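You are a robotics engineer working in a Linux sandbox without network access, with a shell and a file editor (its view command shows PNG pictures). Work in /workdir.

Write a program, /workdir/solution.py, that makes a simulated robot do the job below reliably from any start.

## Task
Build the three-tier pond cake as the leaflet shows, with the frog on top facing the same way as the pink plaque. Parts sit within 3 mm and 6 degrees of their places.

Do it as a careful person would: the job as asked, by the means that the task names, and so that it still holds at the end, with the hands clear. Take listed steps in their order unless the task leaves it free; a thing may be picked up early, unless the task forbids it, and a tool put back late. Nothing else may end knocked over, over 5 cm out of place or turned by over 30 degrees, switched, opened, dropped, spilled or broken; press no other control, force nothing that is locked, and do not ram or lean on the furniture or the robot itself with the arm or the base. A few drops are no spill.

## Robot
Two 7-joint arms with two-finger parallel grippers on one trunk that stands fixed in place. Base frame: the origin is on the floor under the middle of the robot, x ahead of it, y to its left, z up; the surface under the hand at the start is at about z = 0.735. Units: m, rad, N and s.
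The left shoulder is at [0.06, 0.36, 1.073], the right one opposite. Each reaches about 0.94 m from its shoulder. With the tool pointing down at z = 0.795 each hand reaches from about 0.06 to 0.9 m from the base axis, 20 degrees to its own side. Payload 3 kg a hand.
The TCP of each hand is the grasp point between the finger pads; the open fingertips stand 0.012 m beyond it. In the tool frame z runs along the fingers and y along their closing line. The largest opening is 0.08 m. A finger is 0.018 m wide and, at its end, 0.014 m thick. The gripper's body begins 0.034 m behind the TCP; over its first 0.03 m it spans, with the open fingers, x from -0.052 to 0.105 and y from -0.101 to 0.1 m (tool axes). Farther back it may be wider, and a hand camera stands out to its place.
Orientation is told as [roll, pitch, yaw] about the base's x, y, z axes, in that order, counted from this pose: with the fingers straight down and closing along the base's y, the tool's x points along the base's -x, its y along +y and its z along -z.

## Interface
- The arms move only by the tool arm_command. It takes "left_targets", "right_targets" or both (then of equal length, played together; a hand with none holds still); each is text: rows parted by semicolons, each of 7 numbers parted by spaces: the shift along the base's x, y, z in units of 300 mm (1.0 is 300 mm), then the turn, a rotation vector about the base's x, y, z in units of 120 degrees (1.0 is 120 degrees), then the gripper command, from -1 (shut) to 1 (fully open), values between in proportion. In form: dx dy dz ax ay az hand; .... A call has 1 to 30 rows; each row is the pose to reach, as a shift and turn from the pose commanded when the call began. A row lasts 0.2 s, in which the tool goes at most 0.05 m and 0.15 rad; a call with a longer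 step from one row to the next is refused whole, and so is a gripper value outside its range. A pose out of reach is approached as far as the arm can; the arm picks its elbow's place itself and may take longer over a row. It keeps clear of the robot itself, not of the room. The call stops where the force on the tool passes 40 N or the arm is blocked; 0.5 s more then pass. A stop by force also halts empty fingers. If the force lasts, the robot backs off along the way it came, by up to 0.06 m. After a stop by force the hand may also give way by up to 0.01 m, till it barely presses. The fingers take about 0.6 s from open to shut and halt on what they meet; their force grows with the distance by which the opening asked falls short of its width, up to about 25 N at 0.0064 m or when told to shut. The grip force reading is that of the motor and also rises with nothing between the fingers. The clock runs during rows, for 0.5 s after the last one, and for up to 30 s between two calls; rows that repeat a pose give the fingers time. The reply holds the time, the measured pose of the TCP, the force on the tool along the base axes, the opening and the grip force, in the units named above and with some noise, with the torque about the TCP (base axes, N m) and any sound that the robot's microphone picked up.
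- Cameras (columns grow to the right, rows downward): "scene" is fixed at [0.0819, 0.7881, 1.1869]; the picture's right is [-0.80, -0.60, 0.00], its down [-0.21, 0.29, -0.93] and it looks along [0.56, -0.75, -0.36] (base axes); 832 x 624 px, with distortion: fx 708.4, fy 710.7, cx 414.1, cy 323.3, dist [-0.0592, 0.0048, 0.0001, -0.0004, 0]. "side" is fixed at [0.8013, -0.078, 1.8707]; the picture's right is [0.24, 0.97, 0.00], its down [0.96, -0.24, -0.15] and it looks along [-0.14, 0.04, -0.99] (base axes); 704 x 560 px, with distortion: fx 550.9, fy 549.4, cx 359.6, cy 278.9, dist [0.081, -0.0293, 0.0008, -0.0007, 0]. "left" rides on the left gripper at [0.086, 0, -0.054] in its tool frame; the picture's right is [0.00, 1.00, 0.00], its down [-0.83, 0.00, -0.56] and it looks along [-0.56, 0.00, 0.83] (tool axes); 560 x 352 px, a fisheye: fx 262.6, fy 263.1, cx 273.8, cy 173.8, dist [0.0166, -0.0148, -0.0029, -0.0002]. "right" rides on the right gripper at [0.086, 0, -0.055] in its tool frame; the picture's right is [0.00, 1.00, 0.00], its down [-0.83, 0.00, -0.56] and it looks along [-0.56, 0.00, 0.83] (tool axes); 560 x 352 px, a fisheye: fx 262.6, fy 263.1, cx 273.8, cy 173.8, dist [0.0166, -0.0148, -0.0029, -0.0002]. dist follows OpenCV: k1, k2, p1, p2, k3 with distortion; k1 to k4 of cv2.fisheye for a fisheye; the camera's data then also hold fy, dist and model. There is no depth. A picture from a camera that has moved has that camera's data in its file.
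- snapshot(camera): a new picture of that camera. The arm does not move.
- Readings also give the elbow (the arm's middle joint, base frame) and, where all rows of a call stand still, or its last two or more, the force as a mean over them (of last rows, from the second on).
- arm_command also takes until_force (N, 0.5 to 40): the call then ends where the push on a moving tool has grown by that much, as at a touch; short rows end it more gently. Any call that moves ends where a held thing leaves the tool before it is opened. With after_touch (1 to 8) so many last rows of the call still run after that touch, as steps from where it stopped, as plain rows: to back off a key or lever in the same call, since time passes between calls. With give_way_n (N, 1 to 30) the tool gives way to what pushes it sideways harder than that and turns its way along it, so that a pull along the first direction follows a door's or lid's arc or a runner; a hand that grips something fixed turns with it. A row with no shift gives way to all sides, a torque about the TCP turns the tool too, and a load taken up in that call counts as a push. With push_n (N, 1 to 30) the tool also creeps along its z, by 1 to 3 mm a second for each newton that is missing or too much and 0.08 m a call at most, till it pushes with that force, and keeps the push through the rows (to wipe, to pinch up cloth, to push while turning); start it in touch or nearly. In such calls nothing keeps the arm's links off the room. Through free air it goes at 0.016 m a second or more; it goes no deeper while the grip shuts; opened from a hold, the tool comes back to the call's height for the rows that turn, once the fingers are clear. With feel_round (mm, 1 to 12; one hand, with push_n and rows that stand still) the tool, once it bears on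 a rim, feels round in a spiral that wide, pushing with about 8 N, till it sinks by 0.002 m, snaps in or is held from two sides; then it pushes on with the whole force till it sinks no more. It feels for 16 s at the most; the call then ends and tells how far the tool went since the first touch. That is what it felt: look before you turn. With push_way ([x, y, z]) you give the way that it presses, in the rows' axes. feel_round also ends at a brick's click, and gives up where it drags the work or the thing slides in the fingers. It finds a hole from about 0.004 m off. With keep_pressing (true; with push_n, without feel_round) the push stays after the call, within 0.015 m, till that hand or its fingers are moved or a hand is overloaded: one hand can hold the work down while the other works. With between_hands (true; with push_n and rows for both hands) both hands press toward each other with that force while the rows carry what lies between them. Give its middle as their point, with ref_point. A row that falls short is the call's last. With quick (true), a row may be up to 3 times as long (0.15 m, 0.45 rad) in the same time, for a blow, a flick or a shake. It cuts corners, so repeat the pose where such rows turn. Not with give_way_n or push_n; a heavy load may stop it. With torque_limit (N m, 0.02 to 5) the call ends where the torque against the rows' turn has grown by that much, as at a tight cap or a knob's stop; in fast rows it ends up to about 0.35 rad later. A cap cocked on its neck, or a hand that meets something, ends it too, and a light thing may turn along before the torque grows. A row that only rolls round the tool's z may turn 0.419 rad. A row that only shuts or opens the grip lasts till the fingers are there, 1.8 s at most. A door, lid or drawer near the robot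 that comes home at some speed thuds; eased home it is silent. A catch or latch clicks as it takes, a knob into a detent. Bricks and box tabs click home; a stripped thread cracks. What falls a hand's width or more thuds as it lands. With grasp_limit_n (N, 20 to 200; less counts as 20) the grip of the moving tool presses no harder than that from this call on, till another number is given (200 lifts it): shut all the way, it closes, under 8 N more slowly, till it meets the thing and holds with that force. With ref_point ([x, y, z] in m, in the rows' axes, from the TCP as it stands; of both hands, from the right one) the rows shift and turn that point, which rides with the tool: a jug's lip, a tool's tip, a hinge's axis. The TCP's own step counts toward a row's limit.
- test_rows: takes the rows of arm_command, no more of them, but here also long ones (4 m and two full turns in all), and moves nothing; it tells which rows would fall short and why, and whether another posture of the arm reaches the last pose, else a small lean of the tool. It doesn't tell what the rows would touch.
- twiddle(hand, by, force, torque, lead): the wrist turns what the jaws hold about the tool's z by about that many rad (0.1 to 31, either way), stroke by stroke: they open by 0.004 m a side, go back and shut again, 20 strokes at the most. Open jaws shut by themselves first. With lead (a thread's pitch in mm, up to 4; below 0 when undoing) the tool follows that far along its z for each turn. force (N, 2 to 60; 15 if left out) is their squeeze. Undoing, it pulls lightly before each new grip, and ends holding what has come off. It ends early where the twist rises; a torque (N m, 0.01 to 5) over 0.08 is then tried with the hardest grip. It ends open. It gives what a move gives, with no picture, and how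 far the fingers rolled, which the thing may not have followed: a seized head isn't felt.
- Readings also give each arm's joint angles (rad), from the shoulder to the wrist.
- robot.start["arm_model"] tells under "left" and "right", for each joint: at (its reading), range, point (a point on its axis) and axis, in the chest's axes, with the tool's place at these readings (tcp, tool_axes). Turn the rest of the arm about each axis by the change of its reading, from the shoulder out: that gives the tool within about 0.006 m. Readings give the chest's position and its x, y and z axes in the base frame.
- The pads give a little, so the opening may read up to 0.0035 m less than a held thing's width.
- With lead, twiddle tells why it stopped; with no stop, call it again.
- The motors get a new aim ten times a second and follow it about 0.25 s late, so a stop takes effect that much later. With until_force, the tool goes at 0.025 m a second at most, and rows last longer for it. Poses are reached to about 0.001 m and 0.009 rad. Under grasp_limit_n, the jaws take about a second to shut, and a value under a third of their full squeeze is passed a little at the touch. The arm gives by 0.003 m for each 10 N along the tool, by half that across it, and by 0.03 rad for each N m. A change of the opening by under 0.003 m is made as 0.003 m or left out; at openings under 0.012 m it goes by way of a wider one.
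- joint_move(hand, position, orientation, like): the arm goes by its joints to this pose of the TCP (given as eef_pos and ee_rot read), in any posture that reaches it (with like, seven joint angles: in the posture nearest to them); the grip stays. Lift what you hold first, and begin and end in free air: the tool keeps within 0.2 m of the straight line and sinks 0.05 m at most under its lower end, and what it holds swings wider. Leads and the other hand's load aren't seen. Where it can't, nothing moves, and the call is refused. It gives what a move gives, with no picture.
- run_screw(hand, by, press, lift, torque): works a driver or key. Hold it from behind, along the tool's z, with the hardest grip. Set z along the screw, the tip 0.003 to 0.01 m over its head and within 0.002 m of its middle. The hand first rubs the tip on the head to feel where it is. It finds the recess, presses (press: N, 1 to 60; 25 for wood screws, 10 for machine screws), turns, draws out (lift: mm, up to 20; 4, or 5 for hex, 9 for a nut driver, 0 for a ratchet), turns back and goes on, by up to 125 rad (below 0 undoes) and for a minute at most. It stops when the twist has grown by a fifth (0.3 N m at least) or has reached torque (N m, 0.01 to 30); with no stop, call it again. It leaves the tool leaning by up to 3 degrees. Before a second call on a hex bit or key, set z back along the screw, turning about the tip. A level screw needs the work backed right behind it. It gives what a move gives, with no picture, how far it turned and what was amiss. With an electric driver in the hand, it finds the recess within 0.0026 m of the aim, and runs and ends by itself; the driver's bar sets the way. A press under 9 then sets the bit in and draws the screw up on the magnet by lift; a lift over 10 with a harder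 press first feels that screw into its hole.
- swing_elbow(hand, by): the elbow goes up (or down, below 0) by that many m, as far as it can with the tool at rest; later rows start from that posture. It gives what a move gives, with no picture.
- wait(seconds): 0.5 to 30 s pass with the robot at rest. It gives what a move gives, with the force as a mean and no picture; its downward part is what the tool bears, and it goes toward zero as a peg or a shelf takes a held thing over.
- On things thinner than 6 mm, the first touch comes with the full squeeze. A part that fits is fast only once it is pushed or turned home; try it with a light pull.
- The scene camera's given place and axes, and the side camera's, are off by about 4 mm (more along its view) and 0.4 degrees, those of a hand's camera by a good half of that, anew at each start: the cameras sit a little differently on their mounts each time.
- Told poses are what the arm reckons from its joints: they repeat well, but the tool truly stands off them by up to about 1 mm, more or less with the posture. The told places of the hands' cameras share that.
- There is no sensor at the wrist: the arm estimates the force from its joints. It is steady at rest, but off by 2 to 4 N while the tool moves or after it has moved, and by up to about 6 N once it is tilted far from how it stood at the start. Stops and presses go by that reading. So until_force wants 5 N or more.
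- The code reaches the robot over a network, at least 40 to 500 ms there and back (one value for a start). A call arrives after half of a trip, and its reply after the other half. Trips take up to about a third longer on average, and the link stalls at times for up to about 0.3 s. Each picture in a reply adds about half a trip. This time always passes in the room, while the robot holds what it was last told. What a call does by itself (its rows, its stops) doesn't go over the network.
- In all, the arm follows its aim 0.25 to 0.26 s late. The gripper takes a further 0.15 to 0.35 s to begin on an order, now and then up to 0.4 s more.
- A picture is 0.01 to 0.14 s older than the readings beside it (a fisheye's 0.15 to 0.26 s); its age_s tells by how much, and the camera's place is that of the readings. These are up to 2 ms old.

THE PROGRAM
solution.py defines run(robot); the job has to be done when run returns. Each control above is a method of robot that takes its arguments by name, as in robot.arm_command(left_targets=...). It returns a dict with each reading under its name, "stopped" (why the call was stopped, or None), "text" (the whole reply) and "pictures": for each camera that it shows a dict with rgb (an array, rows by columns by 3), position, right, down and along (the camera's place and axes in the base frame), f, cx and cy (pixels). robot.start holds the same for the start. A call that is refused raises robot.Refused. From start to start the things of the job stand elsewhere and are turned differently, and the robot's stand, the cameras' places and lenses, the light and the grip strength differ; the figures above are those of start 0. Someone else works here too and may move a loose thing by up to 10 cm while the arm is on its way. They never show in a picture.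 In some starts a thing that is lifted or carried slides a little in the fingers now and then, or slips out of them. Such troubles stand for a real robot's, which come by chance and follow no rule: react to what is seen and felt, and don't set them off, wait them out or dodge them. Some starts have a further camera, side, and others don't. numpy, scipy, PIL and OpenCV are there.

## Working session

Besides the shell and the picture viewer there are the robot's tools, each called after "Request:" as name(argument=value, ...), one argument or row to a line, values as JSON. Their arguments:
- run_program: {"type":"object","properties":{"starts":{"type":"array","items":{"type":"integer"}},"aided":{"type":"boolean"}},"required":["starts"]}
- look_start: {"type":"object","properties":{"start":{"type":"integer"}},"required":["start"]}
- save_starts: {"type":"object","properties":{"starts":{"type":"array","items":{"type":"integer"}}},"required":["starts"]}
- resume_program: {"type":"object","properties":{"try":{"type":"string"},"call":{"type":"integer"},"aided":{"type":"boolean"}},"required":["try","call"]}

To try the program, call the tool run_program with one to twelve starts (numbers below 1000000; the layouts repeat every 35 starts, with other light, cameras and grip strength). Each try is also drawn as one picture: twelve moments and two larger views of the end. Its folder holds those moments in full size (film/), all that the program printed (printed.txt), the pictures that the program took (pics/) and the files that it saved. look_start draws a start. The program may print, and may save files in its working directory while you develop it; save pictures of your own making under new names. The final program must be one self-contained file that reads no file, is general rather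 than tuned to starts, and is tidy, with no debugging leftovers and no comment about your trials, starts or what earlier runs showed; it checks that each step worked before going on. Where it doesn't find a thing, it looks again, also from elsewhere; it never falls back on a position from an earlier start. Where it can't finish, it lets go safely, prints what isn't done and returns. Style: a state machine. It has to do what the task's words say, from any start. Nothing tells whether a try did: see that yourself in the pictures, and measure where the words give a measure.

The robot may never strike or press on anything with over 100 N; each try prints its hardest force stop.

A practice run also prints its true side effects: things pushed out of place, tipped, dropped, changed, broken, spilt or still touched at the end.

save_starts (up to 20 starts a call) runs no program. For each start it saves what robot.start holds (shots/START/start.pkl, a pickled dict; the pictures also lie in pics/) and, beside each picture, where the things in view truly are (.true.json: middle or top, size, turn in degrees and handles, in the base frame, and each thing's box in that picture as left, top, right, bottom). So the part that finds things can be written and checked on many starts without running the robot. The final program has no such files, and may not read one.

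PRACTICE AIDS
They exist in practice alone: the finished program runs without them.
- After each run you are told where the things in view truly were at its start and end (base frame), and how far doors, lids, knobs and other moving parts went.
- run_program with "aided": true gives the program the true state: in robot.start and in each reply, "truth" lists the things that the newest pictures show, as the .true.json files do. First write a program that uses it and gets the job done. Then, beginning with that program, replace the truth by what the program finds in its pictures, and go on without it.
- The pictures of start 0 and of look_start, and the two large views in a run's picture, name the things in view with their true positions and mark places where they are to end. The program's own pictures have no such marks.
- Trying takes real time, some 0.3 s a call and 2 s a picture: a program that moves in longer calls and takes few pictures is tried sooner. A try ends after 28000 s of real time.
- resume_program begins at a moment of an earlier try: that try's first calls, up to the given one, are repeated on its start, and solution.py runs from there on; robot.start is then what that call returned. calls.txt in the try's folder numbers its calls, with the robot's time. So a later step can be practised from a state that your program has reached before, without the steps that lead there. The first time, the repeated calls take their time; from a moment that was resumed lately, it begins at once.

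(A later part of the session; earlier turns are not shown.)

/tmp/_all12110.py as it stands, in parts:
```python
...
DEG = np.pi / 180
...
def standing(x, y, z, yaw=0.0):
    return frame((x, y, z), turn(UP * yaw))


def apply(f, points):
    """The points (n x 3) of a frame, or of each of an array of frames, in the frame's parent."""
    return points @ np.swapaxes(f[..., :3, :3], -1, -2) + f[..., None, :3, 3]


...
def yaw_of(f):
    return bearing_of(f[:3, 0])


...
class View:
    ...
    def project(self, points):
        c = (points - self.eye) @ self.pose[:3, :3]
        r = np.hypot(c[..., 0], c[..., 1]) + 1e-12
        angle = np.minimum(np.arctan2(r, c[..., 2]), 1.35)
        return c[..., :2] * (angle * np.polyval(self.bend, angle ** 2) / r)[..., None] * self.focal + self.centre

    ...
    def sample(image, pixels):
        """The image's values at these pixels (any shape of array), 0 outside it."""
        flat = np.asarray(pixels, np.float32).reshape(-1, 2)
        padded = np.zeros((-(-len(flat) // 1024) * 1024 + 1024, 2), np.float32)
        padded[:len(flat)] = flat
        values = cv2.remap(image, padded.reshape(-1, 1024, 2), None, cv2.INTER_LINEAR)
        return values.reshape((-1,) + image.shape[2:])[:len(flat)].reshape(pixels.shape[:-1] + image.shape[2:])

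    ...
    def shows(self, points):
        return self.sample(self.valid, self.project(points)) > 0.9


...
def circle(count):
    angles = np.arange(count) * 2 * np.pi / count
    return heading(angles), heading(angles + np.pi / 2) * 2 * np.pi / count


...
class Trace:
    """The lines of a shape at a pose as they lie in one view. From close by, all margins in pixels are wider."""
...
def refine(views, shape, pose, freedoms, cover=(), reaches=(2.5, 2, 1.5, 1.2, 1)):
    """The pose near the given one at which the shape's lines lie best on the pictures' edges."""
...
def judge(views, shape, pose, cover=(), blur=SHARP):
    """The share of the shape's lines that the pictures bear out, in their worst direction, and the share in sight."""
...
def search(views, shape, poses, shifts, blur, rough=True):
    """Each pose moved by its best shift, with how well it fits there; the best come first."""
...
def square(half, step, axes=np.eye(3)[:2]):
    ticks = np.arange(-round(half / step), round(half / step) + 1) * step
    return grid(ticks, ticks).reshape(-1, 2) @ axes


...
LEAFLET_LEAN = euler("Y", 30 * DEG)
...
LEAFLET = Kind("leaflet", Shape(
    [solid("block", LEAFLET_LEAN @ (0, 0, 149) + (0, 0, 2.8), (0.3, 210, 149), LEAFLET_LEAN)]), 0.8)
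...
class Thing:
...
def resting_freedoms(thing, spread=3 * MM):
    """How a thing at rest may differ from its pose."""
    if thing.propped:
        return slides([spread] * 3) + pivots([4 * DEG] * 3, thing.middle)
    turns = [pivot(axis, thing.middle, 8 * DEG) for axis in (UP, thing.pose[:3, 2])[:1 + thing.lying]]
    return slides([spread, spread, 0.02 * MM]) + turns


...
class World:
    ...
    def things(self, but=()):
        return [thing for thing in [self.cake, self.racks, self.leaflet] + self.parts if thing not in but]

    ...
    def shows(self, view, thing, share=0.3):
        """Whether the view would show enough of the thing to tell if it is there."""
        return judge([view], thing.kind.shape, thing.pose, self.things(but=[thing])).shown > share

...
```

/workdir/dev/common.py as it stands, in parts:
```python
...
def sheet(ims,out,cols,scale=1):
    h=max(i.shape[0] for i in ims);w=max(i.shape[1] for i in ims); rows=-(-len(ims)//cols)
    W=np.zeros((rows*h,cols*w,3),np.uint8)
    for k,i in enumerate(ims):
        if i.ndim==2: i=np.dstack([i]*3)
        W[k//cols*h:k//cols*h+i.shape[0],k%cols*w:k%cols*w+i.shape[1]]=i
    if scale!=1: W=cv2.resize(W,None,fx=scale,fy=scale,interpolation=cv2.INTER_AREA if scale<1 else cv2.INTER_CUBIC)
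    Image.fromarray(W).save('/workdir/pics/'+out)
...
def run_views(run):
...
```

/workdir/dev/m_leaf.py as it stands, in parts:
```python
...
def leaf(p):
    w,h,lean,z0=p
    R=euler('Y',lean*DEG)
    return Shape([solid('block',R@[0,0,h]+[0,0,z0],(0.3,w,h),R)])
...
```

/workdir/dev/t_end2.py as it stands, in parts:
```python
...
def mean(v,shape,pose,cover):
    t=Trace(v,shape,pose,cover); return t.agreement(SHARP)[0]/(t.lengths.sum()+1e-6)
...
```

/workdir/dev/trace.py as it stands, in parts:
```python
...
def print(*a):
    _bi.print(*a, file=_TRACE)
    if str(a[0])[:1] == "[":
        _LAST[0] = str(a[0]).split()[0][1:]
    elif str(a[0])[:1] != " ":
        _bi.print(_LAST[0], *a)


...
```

```bash
cd /workdir; cat src/e_parts.py
```

```text
# ---------------------------------------------------------------- the parts

# Shapes and places are given in millimetres, with z from the foot and x to the front.

def sleeves(places, height, outer, inner, weights=(1, 0.5)):
    return [mark for at in places
            for mark in (disc(outer, height, at, weights[0]), disc(inner, height - 1, at, weights[1]))]


def egg_pair(x, y, z, half):
    return [solid("egg", (x, side * y, z), half) for side in (1, -1)]


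def lily_shape(scale):
    rings = (10, 0, 11, 3.5, 31), (8, 0, 8, 5.8, 54), (6, 17, 4.4, 7.4, 72)
    petals = [solid("egg", (*(radius * scale * heading(angle))[:2], 25.7 + height * scale),
                    (8.9 * scale, 3.6 * scale, 1.1), euler("ZY", angle, -rise * DEG))
              for count, first, radius, height, rise in rings
              for angle in (first + np.arange(count) * 360 / count) * DEG]
    base, heart = 12.8 * scale, solid("egg", (0, 0, 32), np.array([3.2, 3.2, 2.3]) * scale)
    return Shape([drum(2.2, 0, 16), drum(base - 2.2, 16, 18, weight=0), disc(base - 2.2, 16, weight=0.5),
                  drum(base, 18.4, 25.6, weight=0.7), heart] + petals)


def outer_holes(*angles):
    return 89 * heading(np.array(angles) * DEG)[:, :2]


PILLAR_HOLES = ring_of(4, 43, 45 * DEG)
TIER_HOLES = ring_of(4, 42.7)
RACK_HOLES = grid([-64, 0, 64], [-96, -32, 32, 96]).reshape(-1, 2)
PILLAR_RACK_HOLES = grid([-105], 480.6 + 56 * np.arange(4)).reshape(-1, 2)
RACK_HEIGHT = 21
LEAFLET_LEAN = euler("Y", 30 * DEG)


@dataclass(eq=False)
class Kind:
    """A kind of thing. The lengths are in metres."""
    name: str
    shape: Shape
    least: float             # the quality of a fit from which it counts as seen
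    colour: str = ""
    width: float = 0.0       # of its body, where it is gripped
    body: tuple = (0, 0)     # from where to where along its axis it is that wide
    grip: float = 0.0        # the TCP's place on its axis
    pin: float = 0.0         # how far it sinks into its seat
    repeat: float = 0.0      # the turn about its axis after which it looks the same; 0 where it is round
    keyed: bool = False      # whether its turn matters at its seat
    topples: bool = True
    sight: float = 0.36      # the distance up to which a picture tells how it lies
    fringe: float = 0.0      # how far soft tips stand out from its body

    @property
    def footprint(self):
        """The radius that it takes up on the table, however it rests."""
        return self.shape.ball[1] if self.topples else np.hypot(*self.shape.hull[:, :2].T).max()


CAKE = Kind("large cake", Shape(
    [drum(127, 0, 8, weight=0.3), drum(110, 8, 69.8, weight=0.3), drum(105, 8, 70.5, weight=0)]
    + sleeves(PILLAR_HOLES, 72, 8.2, 5)
    + sleeves(outer_holes(0, 50, -50, 100, -100, 148, -148, 180), 72, 5.8, 2.3)), 0.55, "teal", sight=0.45)
RACKS = Kind("racks", Shape(
    [block((-86, 86), (-118, 118), (0, RACK_HEIGHT)), block((-123, -87), (460.4, 668.8), (0, RACK_HEIGHT))]
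    + [block((x - 11, x + 11), (y - 11, y + 11), (0, 2), 0.2) for x, y in ((-97, 0), (97, 0), (-134, 564), (-76, 564))]
    + [disc(2.7, RACK_HEIGHT + 0.1, at) for at in RACK_HOLES]
    + [disc(5.6, RACK_HEIGHT + 0.1, at) for at in PILLAR_RACK_HOLES]), 0.5)
LEAFLET = Kind("leaflet", Shape(
    [solid("block", LEAFLET_LEAN @ (0, 0, 149) + (0, 0, 2.8), (0.3, 210, 149), LEAFLET_LEAN)]), 0.8)

PILLAR = Kind("pillar", Shape(
    [drum(5, 0, 15.9, weight=1.5), drum(10.7, 15.9, 18.9, weight=0.6), drum(9.3, 18.9, 58, weight=0.6),
     drum(10.5, 58, 61), disc(5.8, 61.1)]),
    0.5, "white", 0.020, (0.016, 0.06), 0.045, 0.016)
BULRUSH = Kind("bulrush", Shape(
    [drum(2.2, 0, 16.8, weight=0.5), drum(6, 16.8, 17.4), drum(2, 17.4, 47.6), drum(6.3, 47.6, 74.5),
     drum(2.8, 43.6, 78.3, weight=0.5)]),
    0.5, "brown", 0.013, (0.043, 0.077), 0.062, 0.015)
PINK_LILY = Kind("pink lily", lily_shape(1), 0.38, "pink", 0.027, (0.016, 0.039), 0.035, 0.016, 180 * DEG,
                 sight=0.21, fringe=0.0055)
YELLOW_LILY = replace(PINK_LILY, name="yellow lily", colour="yellow")
WHITE_LILY = Kind("white lily", lily_shape(0.81), 0.27, "white", 0.022, (0.016, 0.037), 0.035, 0.016, 180 * DEG,
                  sight=0.19, fringe=0.0043)
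MIDDLE_TIER = Kind("middle tier", Shape(
    [drum(66.6, 10.5, 13.6, weight=0), disc(66.8, 13.8, weight=0.5), drum(58.8, 13.4, 20, weight=0),
     drum(59.4, 20, 55, weight=0.5), drum(11.2, 56.7, 90.5), drum(3.8, 90.5, 105.4)]
    + [drum(4.2, 0, 10.5, at, 0) for at in PILLAR_HOLES] + sleeves(TIER_HOLES, 56.8, 5.5, 2.6, (0.2, 2))),
    0.4, "white", 0.022, (0.055, 0.089), 0.080, 0.010, 90 * DEG, keyed=True, topples=False)
SMALL_TIER = Kind("small tier", Shape(
    [drum(28.6, 0, 2.5, weight=0.15), drum(27, 1, 34.2), drum(27.5, 33.3, 34.9, weight=0), disc(25.9, 34.9),
     drum(3.9, 35.9, 49.2), disc(2.6, 51.2, weight=0.5)]),
    0.42, "pink", 0.055, (0, 0.036), 0.025, 0.015)
LILY_PAD = Kind("lily pad", Shape(
    [drum(24.2, 0, 2.3, weight=0), disc(23.7, 0, weight=0.5), disc(26.4, 15.3, weight=0.7),
     disc(24.2, 15.4, weight=0.7), disc(24.1, 3.3, weight=0.5), disc(4.4, 3.5), disc(4.4, 0)]
    + [solid("block", 25 * heading(angle) + UP * 9.1, (0.4, 5, 5.9), euler("Z", angle), 0)
       for angle in np.arange(16) * 22.5 * DEG]),
    0.55, "green", 0.053, (0, 0.015), 0.015, 0.015)
FROG = Kind("frog", Shape(
    [solid("egg", (-0.3, 0, 10.9), (13.4, 14.3, 12.5)), solid("egg", (3.6, 0, 26.7), (11.8, 13.4, 7.7)),
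     solid("egg", (11.5, 0, 11.1), (1.4, 8.5, 8.4))]
    + egg_pair(-1.6, 13.7, 7.1, (9.4, 4.5, 7)) + egg_pair(13.6, 11.3, 1.9, (4.5, 3.3, 2.8))
    + egg_pair(4.4, 7.5, 35.1, [4.8] * 3) + egg_pair(6.3, 7.5, 35.6, [4] * 3) + egg_pair(8.9, 7.5, 35.5, [1.8] * 3)),
    0.38, "green", 0.031, (0, 0.039), 0.030, 0.012, 360 * DEG, keyed=True)
PARTS = (MIDDLE_TIER, SMALL_TIER, LILY_PAD, FROG, BULRUSH, PINK_LILY, YELLOW_LILY, PILLAR, WHITE_LILY)

# The level tops on which a part may come to lie: their radius and height.
TOPS = {CAKE: (104, 70), MIDDLE_TIER: (55, 55), SMALL_TIER: (24, 35.5), LILY_PAD: (23, 3)}

# The leaflet: the step, the part, what it is set on, its places on the cake and the height of its foot.
STEPS = (
    (2, PILLAR, CAKE, PILLAR_HOLES, 56),
    (3, BULRUSH, CAKE, outer_holes(148, 180, -148), 57),
    (4, PINK_LILY, CAKE, outer_holes(0, 100, -100), 56),
    (4, YELLOW_LILY, CAKE, outer_holes(50, -50), 56),
    (5, MIDDLE_TIER, CAKE, [(0, 0)], 106.5),
    (6, WHITE_LILY, MIDDLE_TIER, TIER_HOLES, 146.5),
    (7, SMALL_TIER, MIDDLE_TIER, [(0, 0)], 196.5),
    (8, LILY_PAD, SMALL_TIER, [(0, 0)], 232.5),
    (9, FROG, LILY_PAD, [(0, 0)], 235.5),
)


@dataclass(eq=False)
class Thing:
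    kind: Kind
    pose: np.ndarray
    set_downs: int = 0       # how often it has been put back on the table

    @property
    def middle(self):
        """The middle of its body."""
        return self.pose[:3, 3] + self.pose[:3, 2] * np.mean(self.kind.body)

    @property
    def upright(self):
        return self.pose[2, 2] > 0.98

    @property
    def lying(self):
        """Whether its axis is so far off the vertical that the jaws must close square to it."""
        return abs(self.pose[2, 2]) <= 0.98

    @property
    def propped(self):
        """Whether it leans on something."""
        return 0.06 < abs(self.pose[2, 2]) < 0.998

    @property
    def upside_down(self):
        return self.pose[2, 2] < -0.7

    def hides(self, eye, points):
        """Which of the points lie behind it, seen from the eye."""
        local = apply(np.linalg.inv(self.pose), np.vstack([eye, points]))
        eye, points = local[0], local[1:]
        middle, radius = self.kind.shape.ball
        hidden = np.linalg.norm(np.cross(unit(points - eye), middle - eye), axis=1) < radius
        if hidden.any():
            hidden[hidden] = self.kind.shape.hides(eye, points[hidden])
        return hidden


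@dataclass(eq=False)
class Seat:
    """A place on the cake, and the part that has been seen to sit there."""
    step: int
    kind: Kind
    carrier: Kind
    place: np.ndarray
    part: Thing = None
```

```bash
cd /workdir; sed -n '138,$p' src/g_world.py
```

```text
def colour_share(view, part, cover):
    """How much of what the view shows of a part has its colour; where it is dazzlingly bright, that can't be told."""
    points = apply(part.pose, part.kind.shape.hull)
    pixels = view.project(points[in_sight(view, points, cover)])
    found = view.sample(view.colour(part.kind.colour), pixels)
    return found.sum() / (np.maximum(found, view.sample(view.rgb, pixels).max(1) < 250).sum() + 1e-6)


def find_fixture(views, kind, around, yaws, reach):
    """A large thing whose foot is within this reach of a point; None where the views don't show it."""
    poses = [standing(*(around + shift)[:2], TABLE_Z, yaw) for shift in square(reach, 0.05) for yaw in yaws]
    matches = []
    for _, pose in search(views, kind.shape, poses, square(0.025, 0.004), 2.0, rough=False)[:3]:
        pose = refine(views, kind.shape, pose, resting_freedoms(Thing(kind, pose), 0.005), reaches=(5, 4, 3, 2, 1.5, 1))
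        matches.append(judge(views, kind.shape, pose, blur=2.0))
    best = max(matches, key=lambda match: match.quality)
    return Thing(kind, best.pose) if best.quality > kind.least / 2 else None


def find_cake(views):
    """The large cake, as far as views from afar tell how it stands."""
    points = map_points(4) + UP * 0.07
    teal = sum(view.sample(view.colour(CAKE.colour), view.project(points)) for view in views)
    teal = ndimage.uniform_filter(teal, 19)
    return find_fixture(views, CAKE, points.reshape(-1, 3)[teal.argmax()], np.arange(0, 360, 15) * DEG, 0)


def turn_cake(views, pose):
    """The cake's pose by the pattern of its holes, which tells where its front with the plaque is."""
    def fits(yaw):
        return [search([view], CAKE.shape, [standing(*pose[:3, 3], yaw)], square(0.014, 0.002), 1.5, rough=False)[0]
                for view in views]

    best = max((fits(yaw) for yaw in np.arange(0, 360, 4) * DEG), key=lambda found: sum(score for score, _ in found))
    return np.median([found for _, found in best], 0)


def find_in_hand(view, part, firm, cover):
    """Where a held part is: as it was taken (sure in the firm direction), else slid, swung, or hanging by its very end.

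    The farther a pose is from the first, the more of the picture it has to explain.
    """
    kind, tcp, axes = part.kind, view.tool[:3, 3], view.tool[:3, :3]

    def twisted(pose, reach):
        turns = np.arange(-10, 11) * (1 if kind.keyed else 2) * DEG if kind.repeat else [0.0]
        return fullest([view], kind.shape, spun(pose, turns), square(reach, 1 * MM, axes.T[::2]), 1.0)

    stiff = pivots([0.3 * DEG, 0.6 * DEG, 0.3 * DEG], tcp, axes) + [pivot(part.pose[:3, 2], part.middle, 4 * DEG)]
    snug = slides([0.7 * MM, 0.7 * MM, 0.1 * MM], np.c_[np.cross(axes[:, 1], firm), axes[:, 1], firm]) + stiff
    slid = slides([3 * MM, 0.7 * MM, 3 * MM], axes) + stiff
    swings, taken = pivots([4 * DEG] * 2, tcp, axes), frame(part.pose[:3, 3], twisted(part.pose, 8 * MM)[:3, :3])
    best, most = None, -np.inf
    for rolls, leans, sags, reach, freedoms, doubt in (
            ([0], [0], [0], 0, snug, 1),
            ([0], [0], range(-6, 37, 6), 0.012, slid, 1.1),
            ([0], range(-2, 3), [0], 0.012, slid + swings[1:], 1.13),
            ([0], range(-6, 7), [0], 0.012, slid + swings[1:], 1.3),
            (range(-3, 4), range(-6, 7), range(0, 33, 8), 0.006, slid + swings, 1.4)):
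        if len(rolls) > 1 and best.quality > 1.15 * kind.least:
            break
        poses = [motion(swings, amounts) @ taken @ frame(-UP * sag * MM)
                 for *amounts, sag in itertools.product(rolls, leans, sags)]
        pose = fullest([view], kind.shape, poses, square(reach, 1 * MM, axes.T[::2]), 1.2)
        pose = refine([view], kind.shape, twisted(pose, 0), freedoms, cover)
        explained = Trace(view, kind.shape, pose, cover).agreement(SHARP)[0] / doubt
        if explained > most:
            best, most = judge([view], kind.shape, pose, cover), explained
    return best


class World:
    """What the pictures have shown so far."""

    def __init__(self, cake, racks, leaflet):
        self.cake, self.racks, self.leaflet = cake, racks, leaflet
        self.parts = []
        self.seats = [Seat(step, kind, carrier, standing(x * MM, y * MM, foot * MM))
                      for step, kind, carrier, places, foot in STEPS for x, y in places]
        self._furnish()

    def _furnish(self):
        x, y = self.on_table(map_points())
        self.furniture = Terrain(np.float32(TABLE_Z + np.select(
            [y < TABLE_Y[0], x > TABLE_X[1], y > TABLE_Y[1] + 0.03], [WALL_HEIGHT, SHELF_HEIGHT, TROLLEY_HEIGHT])))

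    def refit_fixtures(self, views):
        for thing in (self.racks, self.leaflet):
            thing.pose = refine(views, thing.kind.shape, thing.pose, resting_freedoms(thing), [self.cake],
                                reaches=(4, 3, 2, 1.5, 1))
        self._furnish()

    def on_table(self, points):
        return np.moveaxis(apply(np.linalg.inv(self.racks.pose), points)[..., :2], -1, 0)

    def over_table(self, points, margin):
        x, y = self.on_table(points)
        return np.min([x - TABLE_X[0], TABLE_X[1] - x, y - TABLE_Y[0], TABLE_Y[1] - y], 0) > margin

    def raster(self, rows, columns):
        """Points on the floor all over the table in front of the leaflet, in a winding order."""
        x, y = ((np.arange(count) + 0.5) / count * (last - first) + first
                for count, (first, last) in ((rows, (TABLE_X[0], TABLE_X[1] - 0.05)), (columns, TABLE_Y)))
        points = apply(self.racks.pose, grid(y, x, [0])[:, :, 0][..., [1, 0, 2]])
        points[1::2] = points[1::2, ::-1]
        points[..., 2] = self.floor().top(points)
        return points.reshape(-1, 3)[self.terrain().top(points).ravel() < points[..., 2].ravel() + 0.07]

    def things(self, but=()):
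        return [thing for thing in [self.cake, self.racks, self.leaflet] + self.parts if thing not in but]

    def terrain(self, but=()):
        return self.furniture.with_things(self.things(but))

    def terrain_unseen(self, but=()):
        """The terrain if the missing parts may stand anywhere."""
        tallest = max((kind.shape.hull[:, 2].max() + 6 * MM for kind in PARTS if self.missing(kind)), default=0)
        floor = self.floor() if self.parts else self.furniture
        return Terrain(np.maximum(self.terrain(but).spread[0], floor.spread[0] + np.float32(tallest)))

    def tiers(self):
        """The things with a level top on which a part may have come to lie, from the bottom up."""
        waiting = [part for part in self.loose(MIDDLE_TIER) if part.upright]
        return [self.cake] + waiting + [part for part in self.seated() if part.kind in TOPS]

    def floor(self):
        """The surfaces on which a loose part may rest."""
        return self.furniture.with_things([self.racks] + self.tiers())

    def seated(self):
        return [seat.part for seat in self.seats if seat.part]

    def loose(self, *kinds):
        return [part for kind in kinds for part in self.parts if part.kind is kind and part not in self.seated()]

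    def missing(self, kind):
        return sum(seat.kind is kind for seat in self.seats) - sum(part.kind is kind for part in self.parts)

    def seat_pose(self, seat):
        return (self.racks if seat.carrier is RACKS else self.cake).pose @ seat.place

    def rim(self, seat):
        """The height at which a part's foot meets its seat."""
        return self.seat_pose(seat)[2, 3] + seat.kind.pin

    def in_seat(self, seat, pose):
        """The right pose in a seat that is nearest to the given one."""
        right = self.seat_pose(seat)
        spin = yaw_of(np.linalg.inv(right) @ pose)
        return right @ standing(0, 0, 0, round(spin / seat.kind.repeat) * seat.kind.repeat if seat.kind.keyed else spin)

    def carrier(self, seat):
        return next((thing for thing in [self.cake, self.racks] + self.seated() if thing.kind is seat.carrier), None)

    def open_seats(self):
        """The seats of the first step that isn't done, once all parts that sit right have been counted in."""
        for seat in self.seats:
            for part in self.loose(seat.kind) if self.carrier(seat) else ():
                right = Thing(seat.kind, self.in_seat(seat, part.pose))
                if not seat.part and alike(part, right, SEATED_SHIFT, SEATED_TURN):
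                    seat.part, part.pose = part, right.pose
        empty = [seat for seat in self.seats if not seat.part]
        return [seat for seat in empty if seat.step == empty[0].step]

    def forget(self, part):
        self.parts.remove(part)
        for seat in self.seats:
            if seat.part is part:
                seat.part = None

    def shows(self, view, thing, share=0.3):
        """Whether the view would show enough of the thing to tell if it is there."""
        return judge([view], thing.kind.shape, thing.pose, self.things(but=[thing])).shown > share

    def lacks(self, view, thing):
        """Whether the view should clearly show the thing at its known place, and doesn't."""
        kind, cover = thing.kind, self.things(but=[thing])
        if np.linalg.norm(view.eye - thing.middle) > kind.sight or not self.shows(view, thing, 0.4):
            return False
        pose = search([view], kind.shape, [thing.pose], square(3 * MM, 1 * MM), 1.2, rough=False)[0][1]
        return judge([view], kind.shape, pose, cover, blur=1.2).quality < 0.4 * kind.least

    def confirm(self, view, part, reach):
        """Where the view shows a part that should be within this reach of its known pose."""
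        kind, cover = part.kind, self.things(but=[part])
        pose = search([view], kind.shape, spun(part.pose, spins(kind, 15 * DEG)), square(reach, 1 * MM), 1.2)[0][1]
        pose = best_spin([view], kind, pose, square(1.5 * MM, 0.75 * MM))
        pose = refine([view], kind.shape, pose, resting_freedoms(Thing(kind, pose)), cover)
        return judge([view], kind.shape, pose, cover)

    def find_again(self, view, part):
        """Where the view shows a part that may have rolled or toppled since it was last seen."""
        if part.lying:
            part.pose = best_bearing([view], part, square(4 * MM, 1 * MM))
        same = self.confirm(view, part, 6 * MM)
        other = self.identify([view], part.kind, np.r_[part.middle[:2], self.floor().top(part.middle)], but=[part])
        return other if other.quality > same.quality * 1.15 else same

    def move_carrier(self, carrier, pose):
        """Moves the racks, or the cake with all that sits on it, so that this carrier has the pose."""
        change = pose @ np.linalg.inv(carrier.pose)
        for thing in [carrier] if carrier is self.racks else [self.cake] + self.seated():
            thing.pose = at_height(change @ thing.pose, thing.pose[2, 3])

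    def refit(self, view, carrier, strictness=0.5):
        """Moves a carrier to where the view clearly shows it and the upper tiers under it; False if it isn't there."""
        tiers = [part for part in self.seated() if part.kind in TOPS]
        stack = [tier for tier in tiers if tier.pose[2, 3] <= carrier.pose[2, 3]] or [carrier]
        shape = Shape([solid._replace(map=np.linalg.inv(carrier.pose) @ thing.pose @ solid.map)
                       for thing in stack for solid in thing.kind.shape.solids])
        cover = self.things(but=stack)
        if judge([view], shape, carrier.pose, cover).shown < 0.15:
            return True
        freedoms = slides([1 * MM, 1 * MM, 0.2 * MM]) + [pivot(UP, carrier.middle, 0.3 * DEG)]
        starts = carrier.pose, search([view], shape, [carrier.pose], square(5 * MM, 1 * MM), 1.2, rough=False)[0][1]
        near, far = (judge([view], shape, refine([view], shape, pose, freedoms, cover), cover) for pose in starts)
        match = far if far.quality > near.quality + 0.1 else near
        if match.quality > 1.15 * carrier.kind.least:
            self.move_carrier(carrier, match.pose)
        return match.quality > strictness * carrier.kind.least

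    def find_cake_again(self, views):
        """Moves the cake to where the views show it, with all that sits on it; False if it isn't near its old place."""
        old, shifts = self.cake.pose, square(4 * MM, 1 * MM)
        poses = [shifted(old, shift) for shift in square(0.1, 0.05)]
        middle = search(views, CAKE.shape, poses, square(0.025, 0.003), 2.0, rough=False)[0][1][:3, 3]

        def fit(yaw):
            self.move_carrier(self.cake, standing(*middle, yaw))
            total = sum(Trace(view, thing.kind.shape, thing.pose, rough=thing is not self.cake).agreement(1.2, shifts)
                        for view in views for thing in [self.cake] + self.seated())
            return total.max(), shifted(self.cake.pose, shifts[total.argmax()])

        self.move_carrier(self.cake, max(map(fit, yaw_of(old) + np.arange(-44, 45) * DEG), key=lambda item: item[0])[1])
        if all(self.refit(view, self.cake) for view in views):
            return True
        self.move_carrier(self.cake, old)
        return False

    def _unexplained(self, view):
        """A mask of the pixels that show no known thing, but for the bare tops of the racks and the tiers."""
        mask = view.valid.copy()
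        for tier in self.tiers():
            radius, height = TOPS[tier.kind]
            view.fill(mask, apply(tier.pose, tier.kind.shape.hull), 0)
            view.fill(mask, apply(tier.pose, (circle(36)[0] * radius + UP * height) * MM), 1)
        for thing in [self.racks] + self.tiers():
            for pixel in Trace(view, thing.kind.shape, thing.pose).pixels:
                cv2.circle(mask, np.round(pixel).astype(int), 4, 0, -1)
        for thing in self.things(but=[self.racks] + self.tiers()):
            view.fill(mask, apply(thing.pose, thing.kind.shape.hull), 0)
        return mask * view.valid

    def spots(self, views, kind):
        """The places on the floor where the views show something new of a part's colour, the likeliest first."""
        points = map_points(2)
        points[..., 2] = self.floor().top(points)
        usable = self.over_table(points, 0.005) & (points[..., 2] < TABLE_Z + 0.24)
        lifted = points[usable] + UP * (0.025 if kind.topples and kind is not BULRUSH else 0.8 * kind.grip)
        total, weights = 0, 0.1
        for view in views:
            free, pixels = self._unexplained(view), view.project(lifted)
            cue = view.colour(kind.colour) * (3 * view.busy if kind.colour == "white" else 1)
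            weight = view.sample(free, pixels) * (0.25 / np.linalg.norm(lifted - view.eye, axis=-1)) ** 4
            total, weights = total + weight * view.sample(cue, pixels), weights + weight
        heat = np.zeros(usable.shape)
        heat[usable] = total / weights
        heat = ndimage.gaussian_filter(heat, max(kind.width, 0.02) / (8 * CELL)) * usable
        return list(itertools.islice(peaks(heat, points, max(0.025, 0.6 * kind.width), 0.06), 25))

    def clear_views(self, views, spot, distance, height=0.03):
        """The views that show the room up to this height over a spot from within this distance, the nearest first."""
        room = spot + grid([-0.012, 0, 0.012], [-0.012, 0, 0.012], [0.015, height]).reshape(-1, 3)
        near = sorted(views, key=lambda view: np.linalg.norm(view.eye - spot))
        return [view for view in near if np.linalg.norm(view.eye - spot - UP * 0.02) < distance
                and in_sight(view, room, [self.cake, self.leaflet] + self.parts).mean() > 0.8]

    def taken(self, spot):
        return any(gap(part.middle, spot) < part.kind.width / 2 + 0.004 and abs(part.middle[2] - spot[2]) < 0.06
                   for part in self.parts if part not in self.tiers())

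    def free_holes(self, kind):
        return [hole for hole in self.rack_seats(kind) if not self.taken(self.seat_pose(hole)[:3, 3])]

    def rack_seats(self, kind):
        """The racks' holes that take this kind of part."""
        has_pin = kind.topples and kind.body[0] >= kind.pin
        places = PILLAR_RACK_HOLES if kind is PILLAR else RACK_HOLES if has_pin else ()
        return [Seat(0, kind, RACKS, standing(x * MM, y * MM, RACK_HEIGHT * MM - kind.pin)) for x, y in places]

    def identify(self, views, kind, spot, but=(), propped=False):
        """The best match for a part near a spot: in a hole, on a level surface or, if asked for, propped."""
        floor, cover, shape = self.floor(), self.things(but), kind.shape
        seats = self.rack_seats(kind) + [seat for seat in self.seats if seat.kind is kind and not seat.part]
        in_holes = [pose for pose in map(self.seat_pose, seats) if gap(pose[:3, 3], spot) < 0.04]
        poses, reach = list(in_holes), 0.012 + kind.width / 4 + 0.02 * (not kind.topples)
        shifts = square(reach, max(np.linalg.norm(views[0].eye - spot) / 120, reach / 16))
        for z in {TABLE_Z, round(float(spot[2]), 3)}:
            for way in resting_poses(kind, np.r_[spot[:2], z]):
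                poses += [pose for _, pose in search(views, shape, way, shifts, 1.2)[:2 + len(way) // 20]]
            poses += propped_poses(views, kind, np.r_[spot[:2], z]) if propped else ()
        best = Match(None, 0, 0)
        for index, pose in enumerate(poses):
            if kind.topples and Thing(kind, pose).lying:
                pose = best_bearing(views, Thing(kind, pose), square(4 * MM, 1 * MM))
            pose = best_spin(views, kind, pose, square(2 * MM, 1 * MM))
            part = Thing(kind, refine(views, shape, pose, resting_freedoms(Thing(kind, pose)), cover))
            match = judge(views, shape, part.pose, cover)
            in_hole = index < len(in_holes) and gap(part.pose[:3, 3], in_holes[index][:3, 3]) < 4 * MM
            likely = 1.1 if in_hole else np.interp(part.pose[2, 2], (-1, 0, 1), (0.75, 0.92, 1)) - 0.1 * part.propped
            match = match._replace(quality=match.quality * likely)
            if (match.shown > 0.4 and match.quality > best.quality and (in_hole or rests_on(floor, part))
                    and colour_share(views[0], part, cover) > 0.4
                    and not any(overlap(part, other) for other in self.parts if other not in but)):
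                best = match
        return best


def rests_on(floor, part):
    """Whether the part neither floats over the floor nor is sunk in it."""
    points = apply(part.pose, part.kind.shape.hull)
    over = points[:, 2] - floor.top(points)
    return over.min() < 5 * MM and np.mean(over < -4 * MM) < 0.15


def overlap(part, other):
    """Whether the part's middle lies in the other's body."""
    x, y, z = apply(np.linalg.inv(other.pose), part.middle[None])[0]
    low, high = other.kind.body
    return np.hypot(x, y) < other.kind.width / 2 + part.kind.width / 4 and low - 6 * MM < z < high + 3 * MM
```

```bash
cd /workdir/dev; export OPENBLAS_NUM_THREADS=1; ls ../runs | tr '\n' ' '; cat > t_leaf.py <<'EOF'
from common import *
ims=[]
runs=sorted(glob.glob('/workdir/runs/02[2-5]_*'))
for d in runs:
    run=d.split('/')[-1]
    try: V,L=run_views(run)
    except Exception as e: print(run,e); continue
    best=None
    for v in V.values():
        if not hasattr(v,'things'): continue
        pose=v.things[2].pose
        ys,zs=np.linspace(0.21,-0.21,420),np.linspace(0.298,0,298)
        P=np.stack(np.broadcast_arrays(0*ys[None],ys[None],zs[:,None]),-1)@LEAFLET_LEAN.T+(0,0,0.0028)
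        P=apply(pose,P.reshape(-1,3)); s=P[::97]
        ok=v.shows(s); px=v.project(s)
        score=ok.mean()**3*cv2.contourArea(cv2.convexHull(px.astype(np.float32)))
        if best is None or score>best[0]: best=(score,v,P)
    _,v,P=best
    im=v.sample(v.rgb,v.project(P)).reshape(298,420,3).copy(); cv2.putText(im,run[4:],(3,14),0,0.5,(255,0,0),1); ims.append(im)
    del V,L
pickle.dump(ims,open('/tmp/leaf.pkl','wb'))
sheet(ims[:16],'tmp.png',4,0.9); sheet(ims[16:],'tmp2.png',4,0.9); print(len(ims))
EOF
python t_leaf.py
```

```text
003_start0 004_start0 005_start0 006_start0 007_start2 008_start2 009_start2 009_start26 010_start0 011_start12 011_start14 011_start2 011_start26 011_start33 011_start9 012_start0 013_start0 014_start0 014_start1 015_start0 016_start12 016_start13 016_start14 016_start15 016_start16 016_start2 016_start22 016_start26 016_start27 016_start5 016_start6 016_start7 017_start12 017_start15 017_start2 017_start26 017_start27 017_start33 017_start5 017_start7 018_start1 018_start10 018_start11 018_start13 018_start14 018_start26 018_start3 018_start4 018_start6 018_start7 018_start8 018_start9 019_start1 019_start10 019_start16 019_start22 019_start30 019_start4 019_start6 019_start9 020_start17 020_start19 020_start20 020_start21 020_start23 020_start30 020_start31 020_start32 021_start52 021_start53 021_start54 021_start57 021_start59 021_start60 021_start63 021_start64 022_start37 022_start38 022_start61 022_start66 022_start67 022_start69 022_start88 022_start92 023_start103 023_start108 023_start111 023_start122 023_start127 023_start129 023_start138 023_start96 024_start140 024_start141 024_start142 024_start144 024_start145 024_start147 024_start148 024_start149 025_start150 025_start151 025_start152 025_start153 025_start154 025_start155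 025_start170 025_start174 32
```

View /workdir/pics/tmp.png

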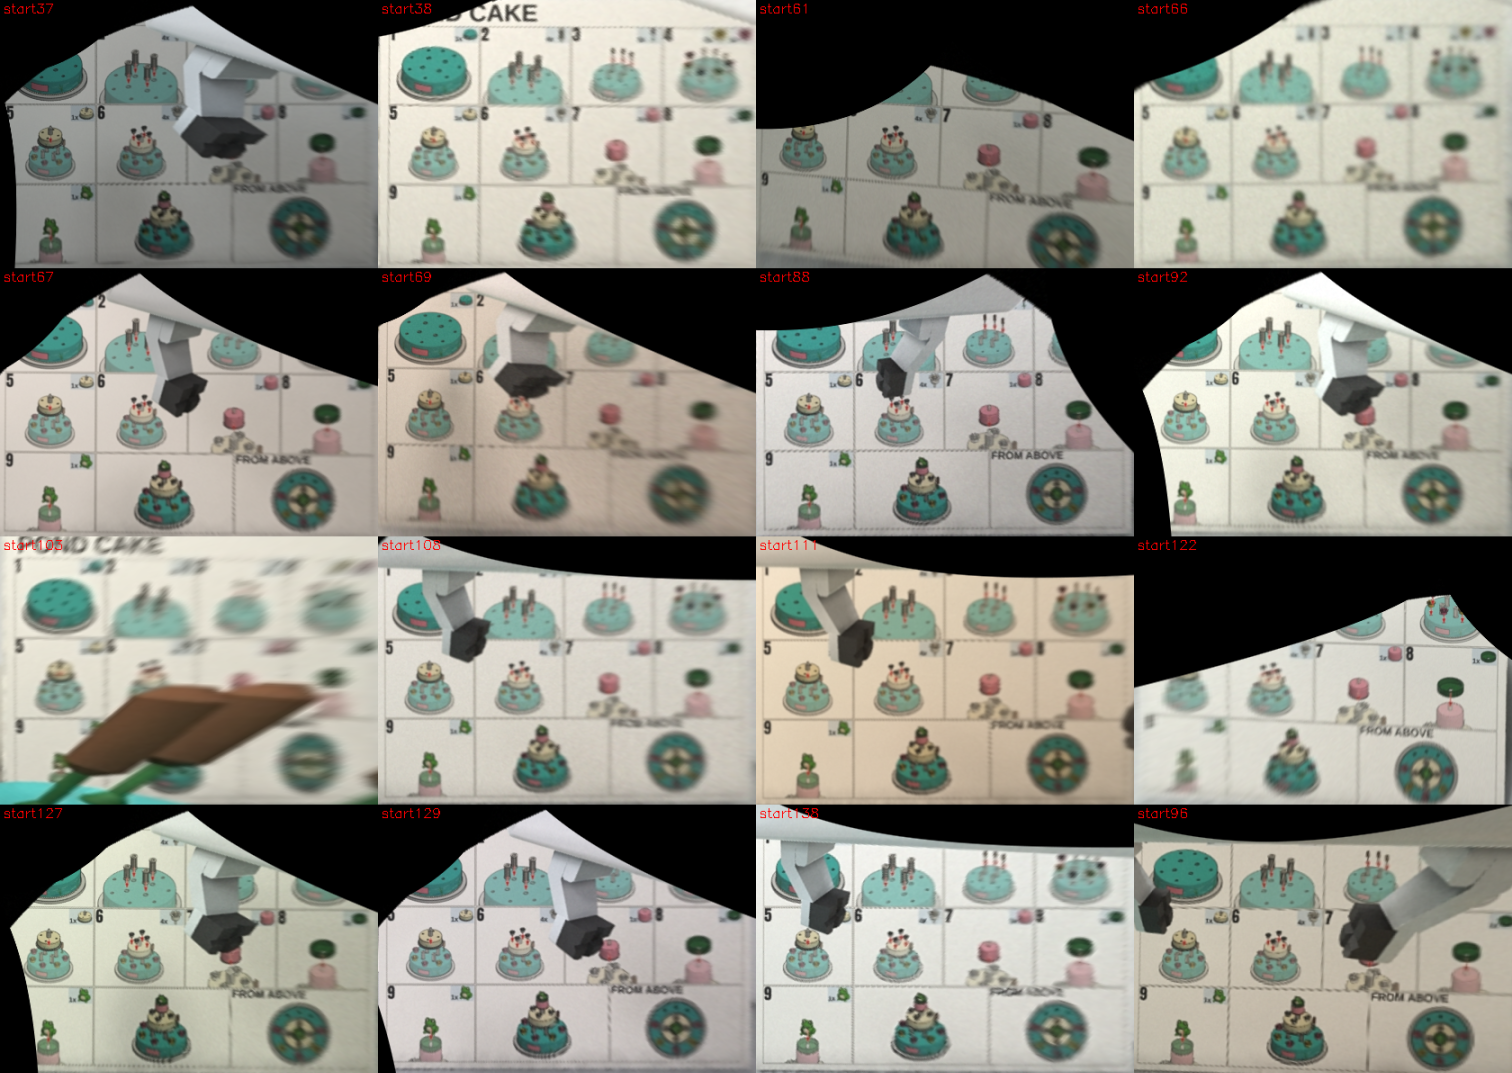

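View /workdir/pics/tmp2.png

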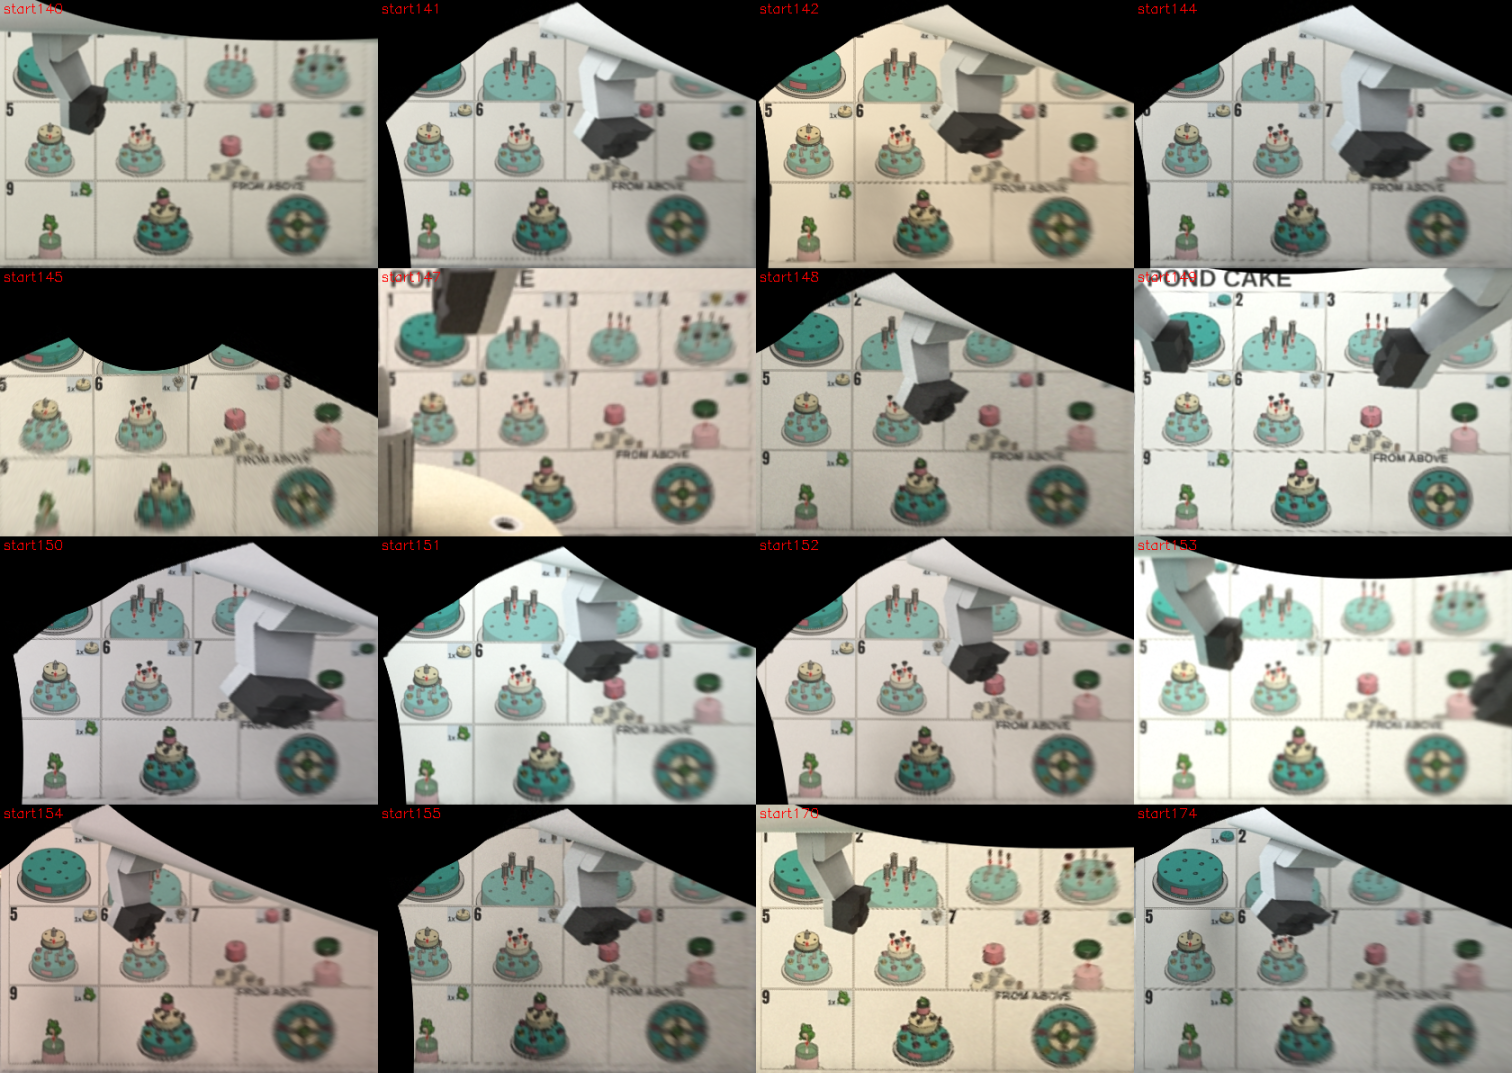

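```bash
cd /workdir/dev; export OPENBLAS_NUM_THREADS=1; grep -h "find_fixture leaflet" ../runs/02[2-5]_*/trace.txt | sed 's/ax \[[^]]*\]//' | awk '{print $NF}' | tr '\n' ' '; cat > t_leaf2.py <<'EOF'
from common import *
ims=[]
for run in sys.argv[1:]:
    V,L=run_views(run); S=[v for v in V.values() if hasattr(v,'things')]
    first,last=S[0].things[2].pose,S[-1].things[2].pose
    print(run,np.round(first[:2,3]*1000),round(np.degrees(yaw_of(first)),1),np.round(last[:2,3]*1000),round(np.degrees(yaw_of(last)),1),'rel racks',np.round((last-S[-1].things[1].pose)[:2,3]*1000))
    for v in [v for v in V.values() if v.tag[0]=='orient'][:2]:
        im=v.rgb.copy()
        for pose,col in ((first,(255,0,0)),(last,(0,255,0))):
            for u in Trace(v,LEAFLET.shape,pose).pixels: cv2.circle(im,np.round(u).astype(int),1,col,-1)
        ims.append(im)
sheet(ims,'tmp.png',2)
EOF
python t_leaf2.py 022_start61 023_start122
```

```text
1.08 1.12 0.80 1.11 1.21 0.87 0.89 1.16 1.00 1.11 1.17 0.91 1.21 1.19 1.04 0.85 1.23 1.11 1.15 1.21 1.01 1.04 1.12 1.01 1.10 0.99 1.25 1.10 1.08 1.11 1.07 0.90 022_start61 [ 889. -265.] 3.5 [ 888. -263.] 1.7 rel racks [152.   1.]
023_start122 [ 848. -327.] -2.6 [ 846. -327.] -3.5 rel racks [160.  37.]
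```

View /workdir/pics/tmp.png

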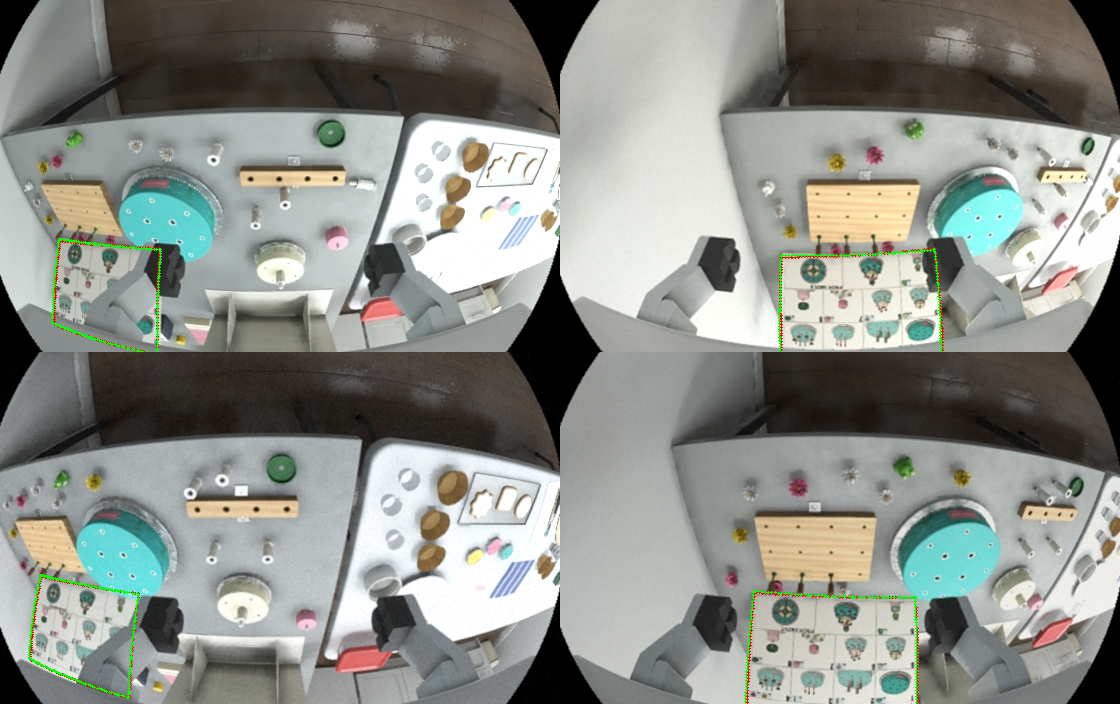

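```bash
cd /workdir/dev; export OPENBLAS_NUM_THREADS=1; cat > t_leaf3.py <<'EOF'
from common import *
ims=[]
for d in sorted(glob.glob('/workdir/runs/02[2-5]_*')):
    run=d.split('/')[-1]
    fs=sorted(glob.glob(d+'/film/*'))
    fs=[f for f in fs if f.endswith('.png') or f.endswith('.jpg')]
    if run.endswith('61'): print([f.split('/')[-1] for f in fs])
    V,L=run_views(run); S=[v for v in V.values() if hasattr(v,'things')]
    pose=S[-1].things[2].pose
    out=[]
    for part in (S[:len(S)//5],S[-len(S)//4:]):
        part=[v for v in part if judge([v],LEAFLET.shape,pose,[t for t in v.things if t.kind is not LEAFLET]).shown>0.25][-6:]
        if not part: out.append(None); continue
        p=search(part,LEAFLET.shape,[pose@standing(0,0,0,a*DEG) for a in range(-10,11,2)],square(0.03,0.002),2.0,rough=False)[0][1]
        p=refine(part,LEAFLET.shape,p,resting_freedoms(Thing(LEAFLET,p),0.005))
        out.append((np.round((p-pose)[:2,3]*1000).tolist(),round(np.degrees(yaw_of(p)-yaw_of(pose)),1),round(float(judge(part,LEAFLET.shape,p,blur=2).quality),2)))
    print(run,out)
EOF
python t_leaf3.py
```

```text
022_start37 [([1.0, -7.0], np.float64(0.1), 1.16), ([1.0, 3.0], np.float64(-0.0), 1.05)]
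022_start38 [([-1.0, 0.0], np.float64(-0.0), 1.03), ([-2.0, 0.0], np.float64(-0.1), 1.08)]
['00_0s.png', '01_37s.png', '02_74s.png', '03_132s.png', '04_188s.png', '05_262s.png', '06_324s.png', '07_444s.png', '08_611s.png', '09_755s.png', '10_886s.png', '11_992s.png']
022_start61 [([-1.0, 11.0], np.float64(-1.8), 0.77), ([-2.0, -1.0], np.float64(-1.2), 0.91)]
022_start66 [([-1.0, 0.0], np.float64(0.4), 1.18), ([-0.0, 1.0], np.float64(0.6), 0.87)]
022_start67 [([-0.0, 1.0], np.float64(-0.2), 1.31), ([-0.0, 1.0], np.float64(0.1), 1.06)]
022_start69 [([0.0, 1.0], np.float64(-0.0), 1.27), ([-1.0, -8.0], np.float64(-0.2), 0.99)]
022_start88 [([-1.0, 2.0], np.float64(-0.2), 1.11), ([3.0, -11.0], np.float64(0.1), 0.75)]
022_start92 [([-0.0, -0.0], np.float64(0.1), 1.23), ([-0.0, 1.0], np.float64(0.1), 1.04)]
023_start103 [([-1.0, 1.0], np.float64(0.2), 1.08), ([1.0, -8.0], np.float64(0.6), 1.01)]
023_start108 [([-3.0, 0.0], np.float64(0.1), 1.02), ([-1.0, -0.0], np.float64(0.3), 1.12)]
023_start111 [([-1.0, -0.0], np.float64(-0.0), 1.44), ([-2.0, -7.0], np.float64(0.0), 0.96)]
023_start122 [([-2.0, 7.0], np.float64(-0.2), 0.93), ([-1.0, -0.0], np.float64(-0.4), 0.92)]
023_start127 [([0.0, -1.0], np.float64(0.2), 1.26), ([-1.0, 0.0], np.float64(-0.0), 1.04)]
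023_start129 [([0.0, -0.0], np.float64(0.0), 1.16), ([-0.0, 1.0], np.float64(0.3), 0.92)]
023_start138 [([-2.0, 1.0], np.float64(-0.2), 1.19), ([0.0, -8.0], np.float64(0.2), 1.16)]
023_start96 [([-4.0, 9.0], np.float64(-2.5), 1.22), ([-6.0, -2.0], np.float64(-2.0), 0.97)]
024_start140 [([5.0, -2.0], np.float64(0.0), 1.18), ([4.0, -1.0], np.float64(-0.2), 0.66)]
024_start141 [([1.0, 1.0], np.float64(0.3), 1.25), ([1.0, 2.0], np.float64(0.1), 1.21)]
024_start142 [([-1.0, 0.0], np.float64(0.0), 1.17), ([-1.0, 1.0], np.float64(-0.2), 1.24)]
024_start144 [([1.0, 1.0], np.float64(0.2), 1.23), ([1.0, 0.0], np.float64(0.3), 1.22)]
024_start145 [([5.0, -1.0], np.float64(-0.2), 1.23), ([2.0, -0.0], np.float64(0.2), 0.97)]
024_start147 [([2.0, -10.0], np.float64(0.4), 1.07), ([-1.0, -1.0], np.float64(-0.3), 1.05)]
024_start148 [([3.0, -9.0], np.float64(-0.0), 1.03), ([2.0, -11.0], np.float64(0.2), 1.09)]
024_start149 [([-2.0, 0.0], np.float64(-0.1), 1.23), ([-2.0, 1.0], np.float64(-1.1), 1.28)]
025_start150 [([-0.0, 1.0], np.float64(0.2), 1.39), ([0.0, 1.0], np.float64(0.1), 0.88)]
025_start151 [([-4.0, 2.0], np.float64(-0.1), 1.33), ([-3.0, 3.0], np.float64(0.1), 1.04)]
025_start152 [([1.0, 1.0], np.float64(0.3), 1.26), ([1.0, 0.0], np.float64(0.2), 0.88)]
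025_start153 [([-1.0, 1.0], np.float64(0.6), 1.27), ([0.0, -1.0], np.float64(-0.2), 1.08)]
025_start154 [([0.0, 0.0], np.float64(0.3), 1.14), ([1.0, -0.0], np.float64(-0.2), 0.87)]
025_start155 [([0.0, 8.0], np.float64(-1.3), 1.29), ([0.0, 8.0], np.float64(-1.5), 1.03)]
025_start170 [([-2.0, -10.0], np.float64(-0.1), 1.17), ([-1.0, 0.0], np.float64(-0.5), 0.89)]
025_start174 [([1.0, 1.0], np.float64(0.5), 1.14), ([2.0, -9.0], np.float64(0.3), 0.97)]
```

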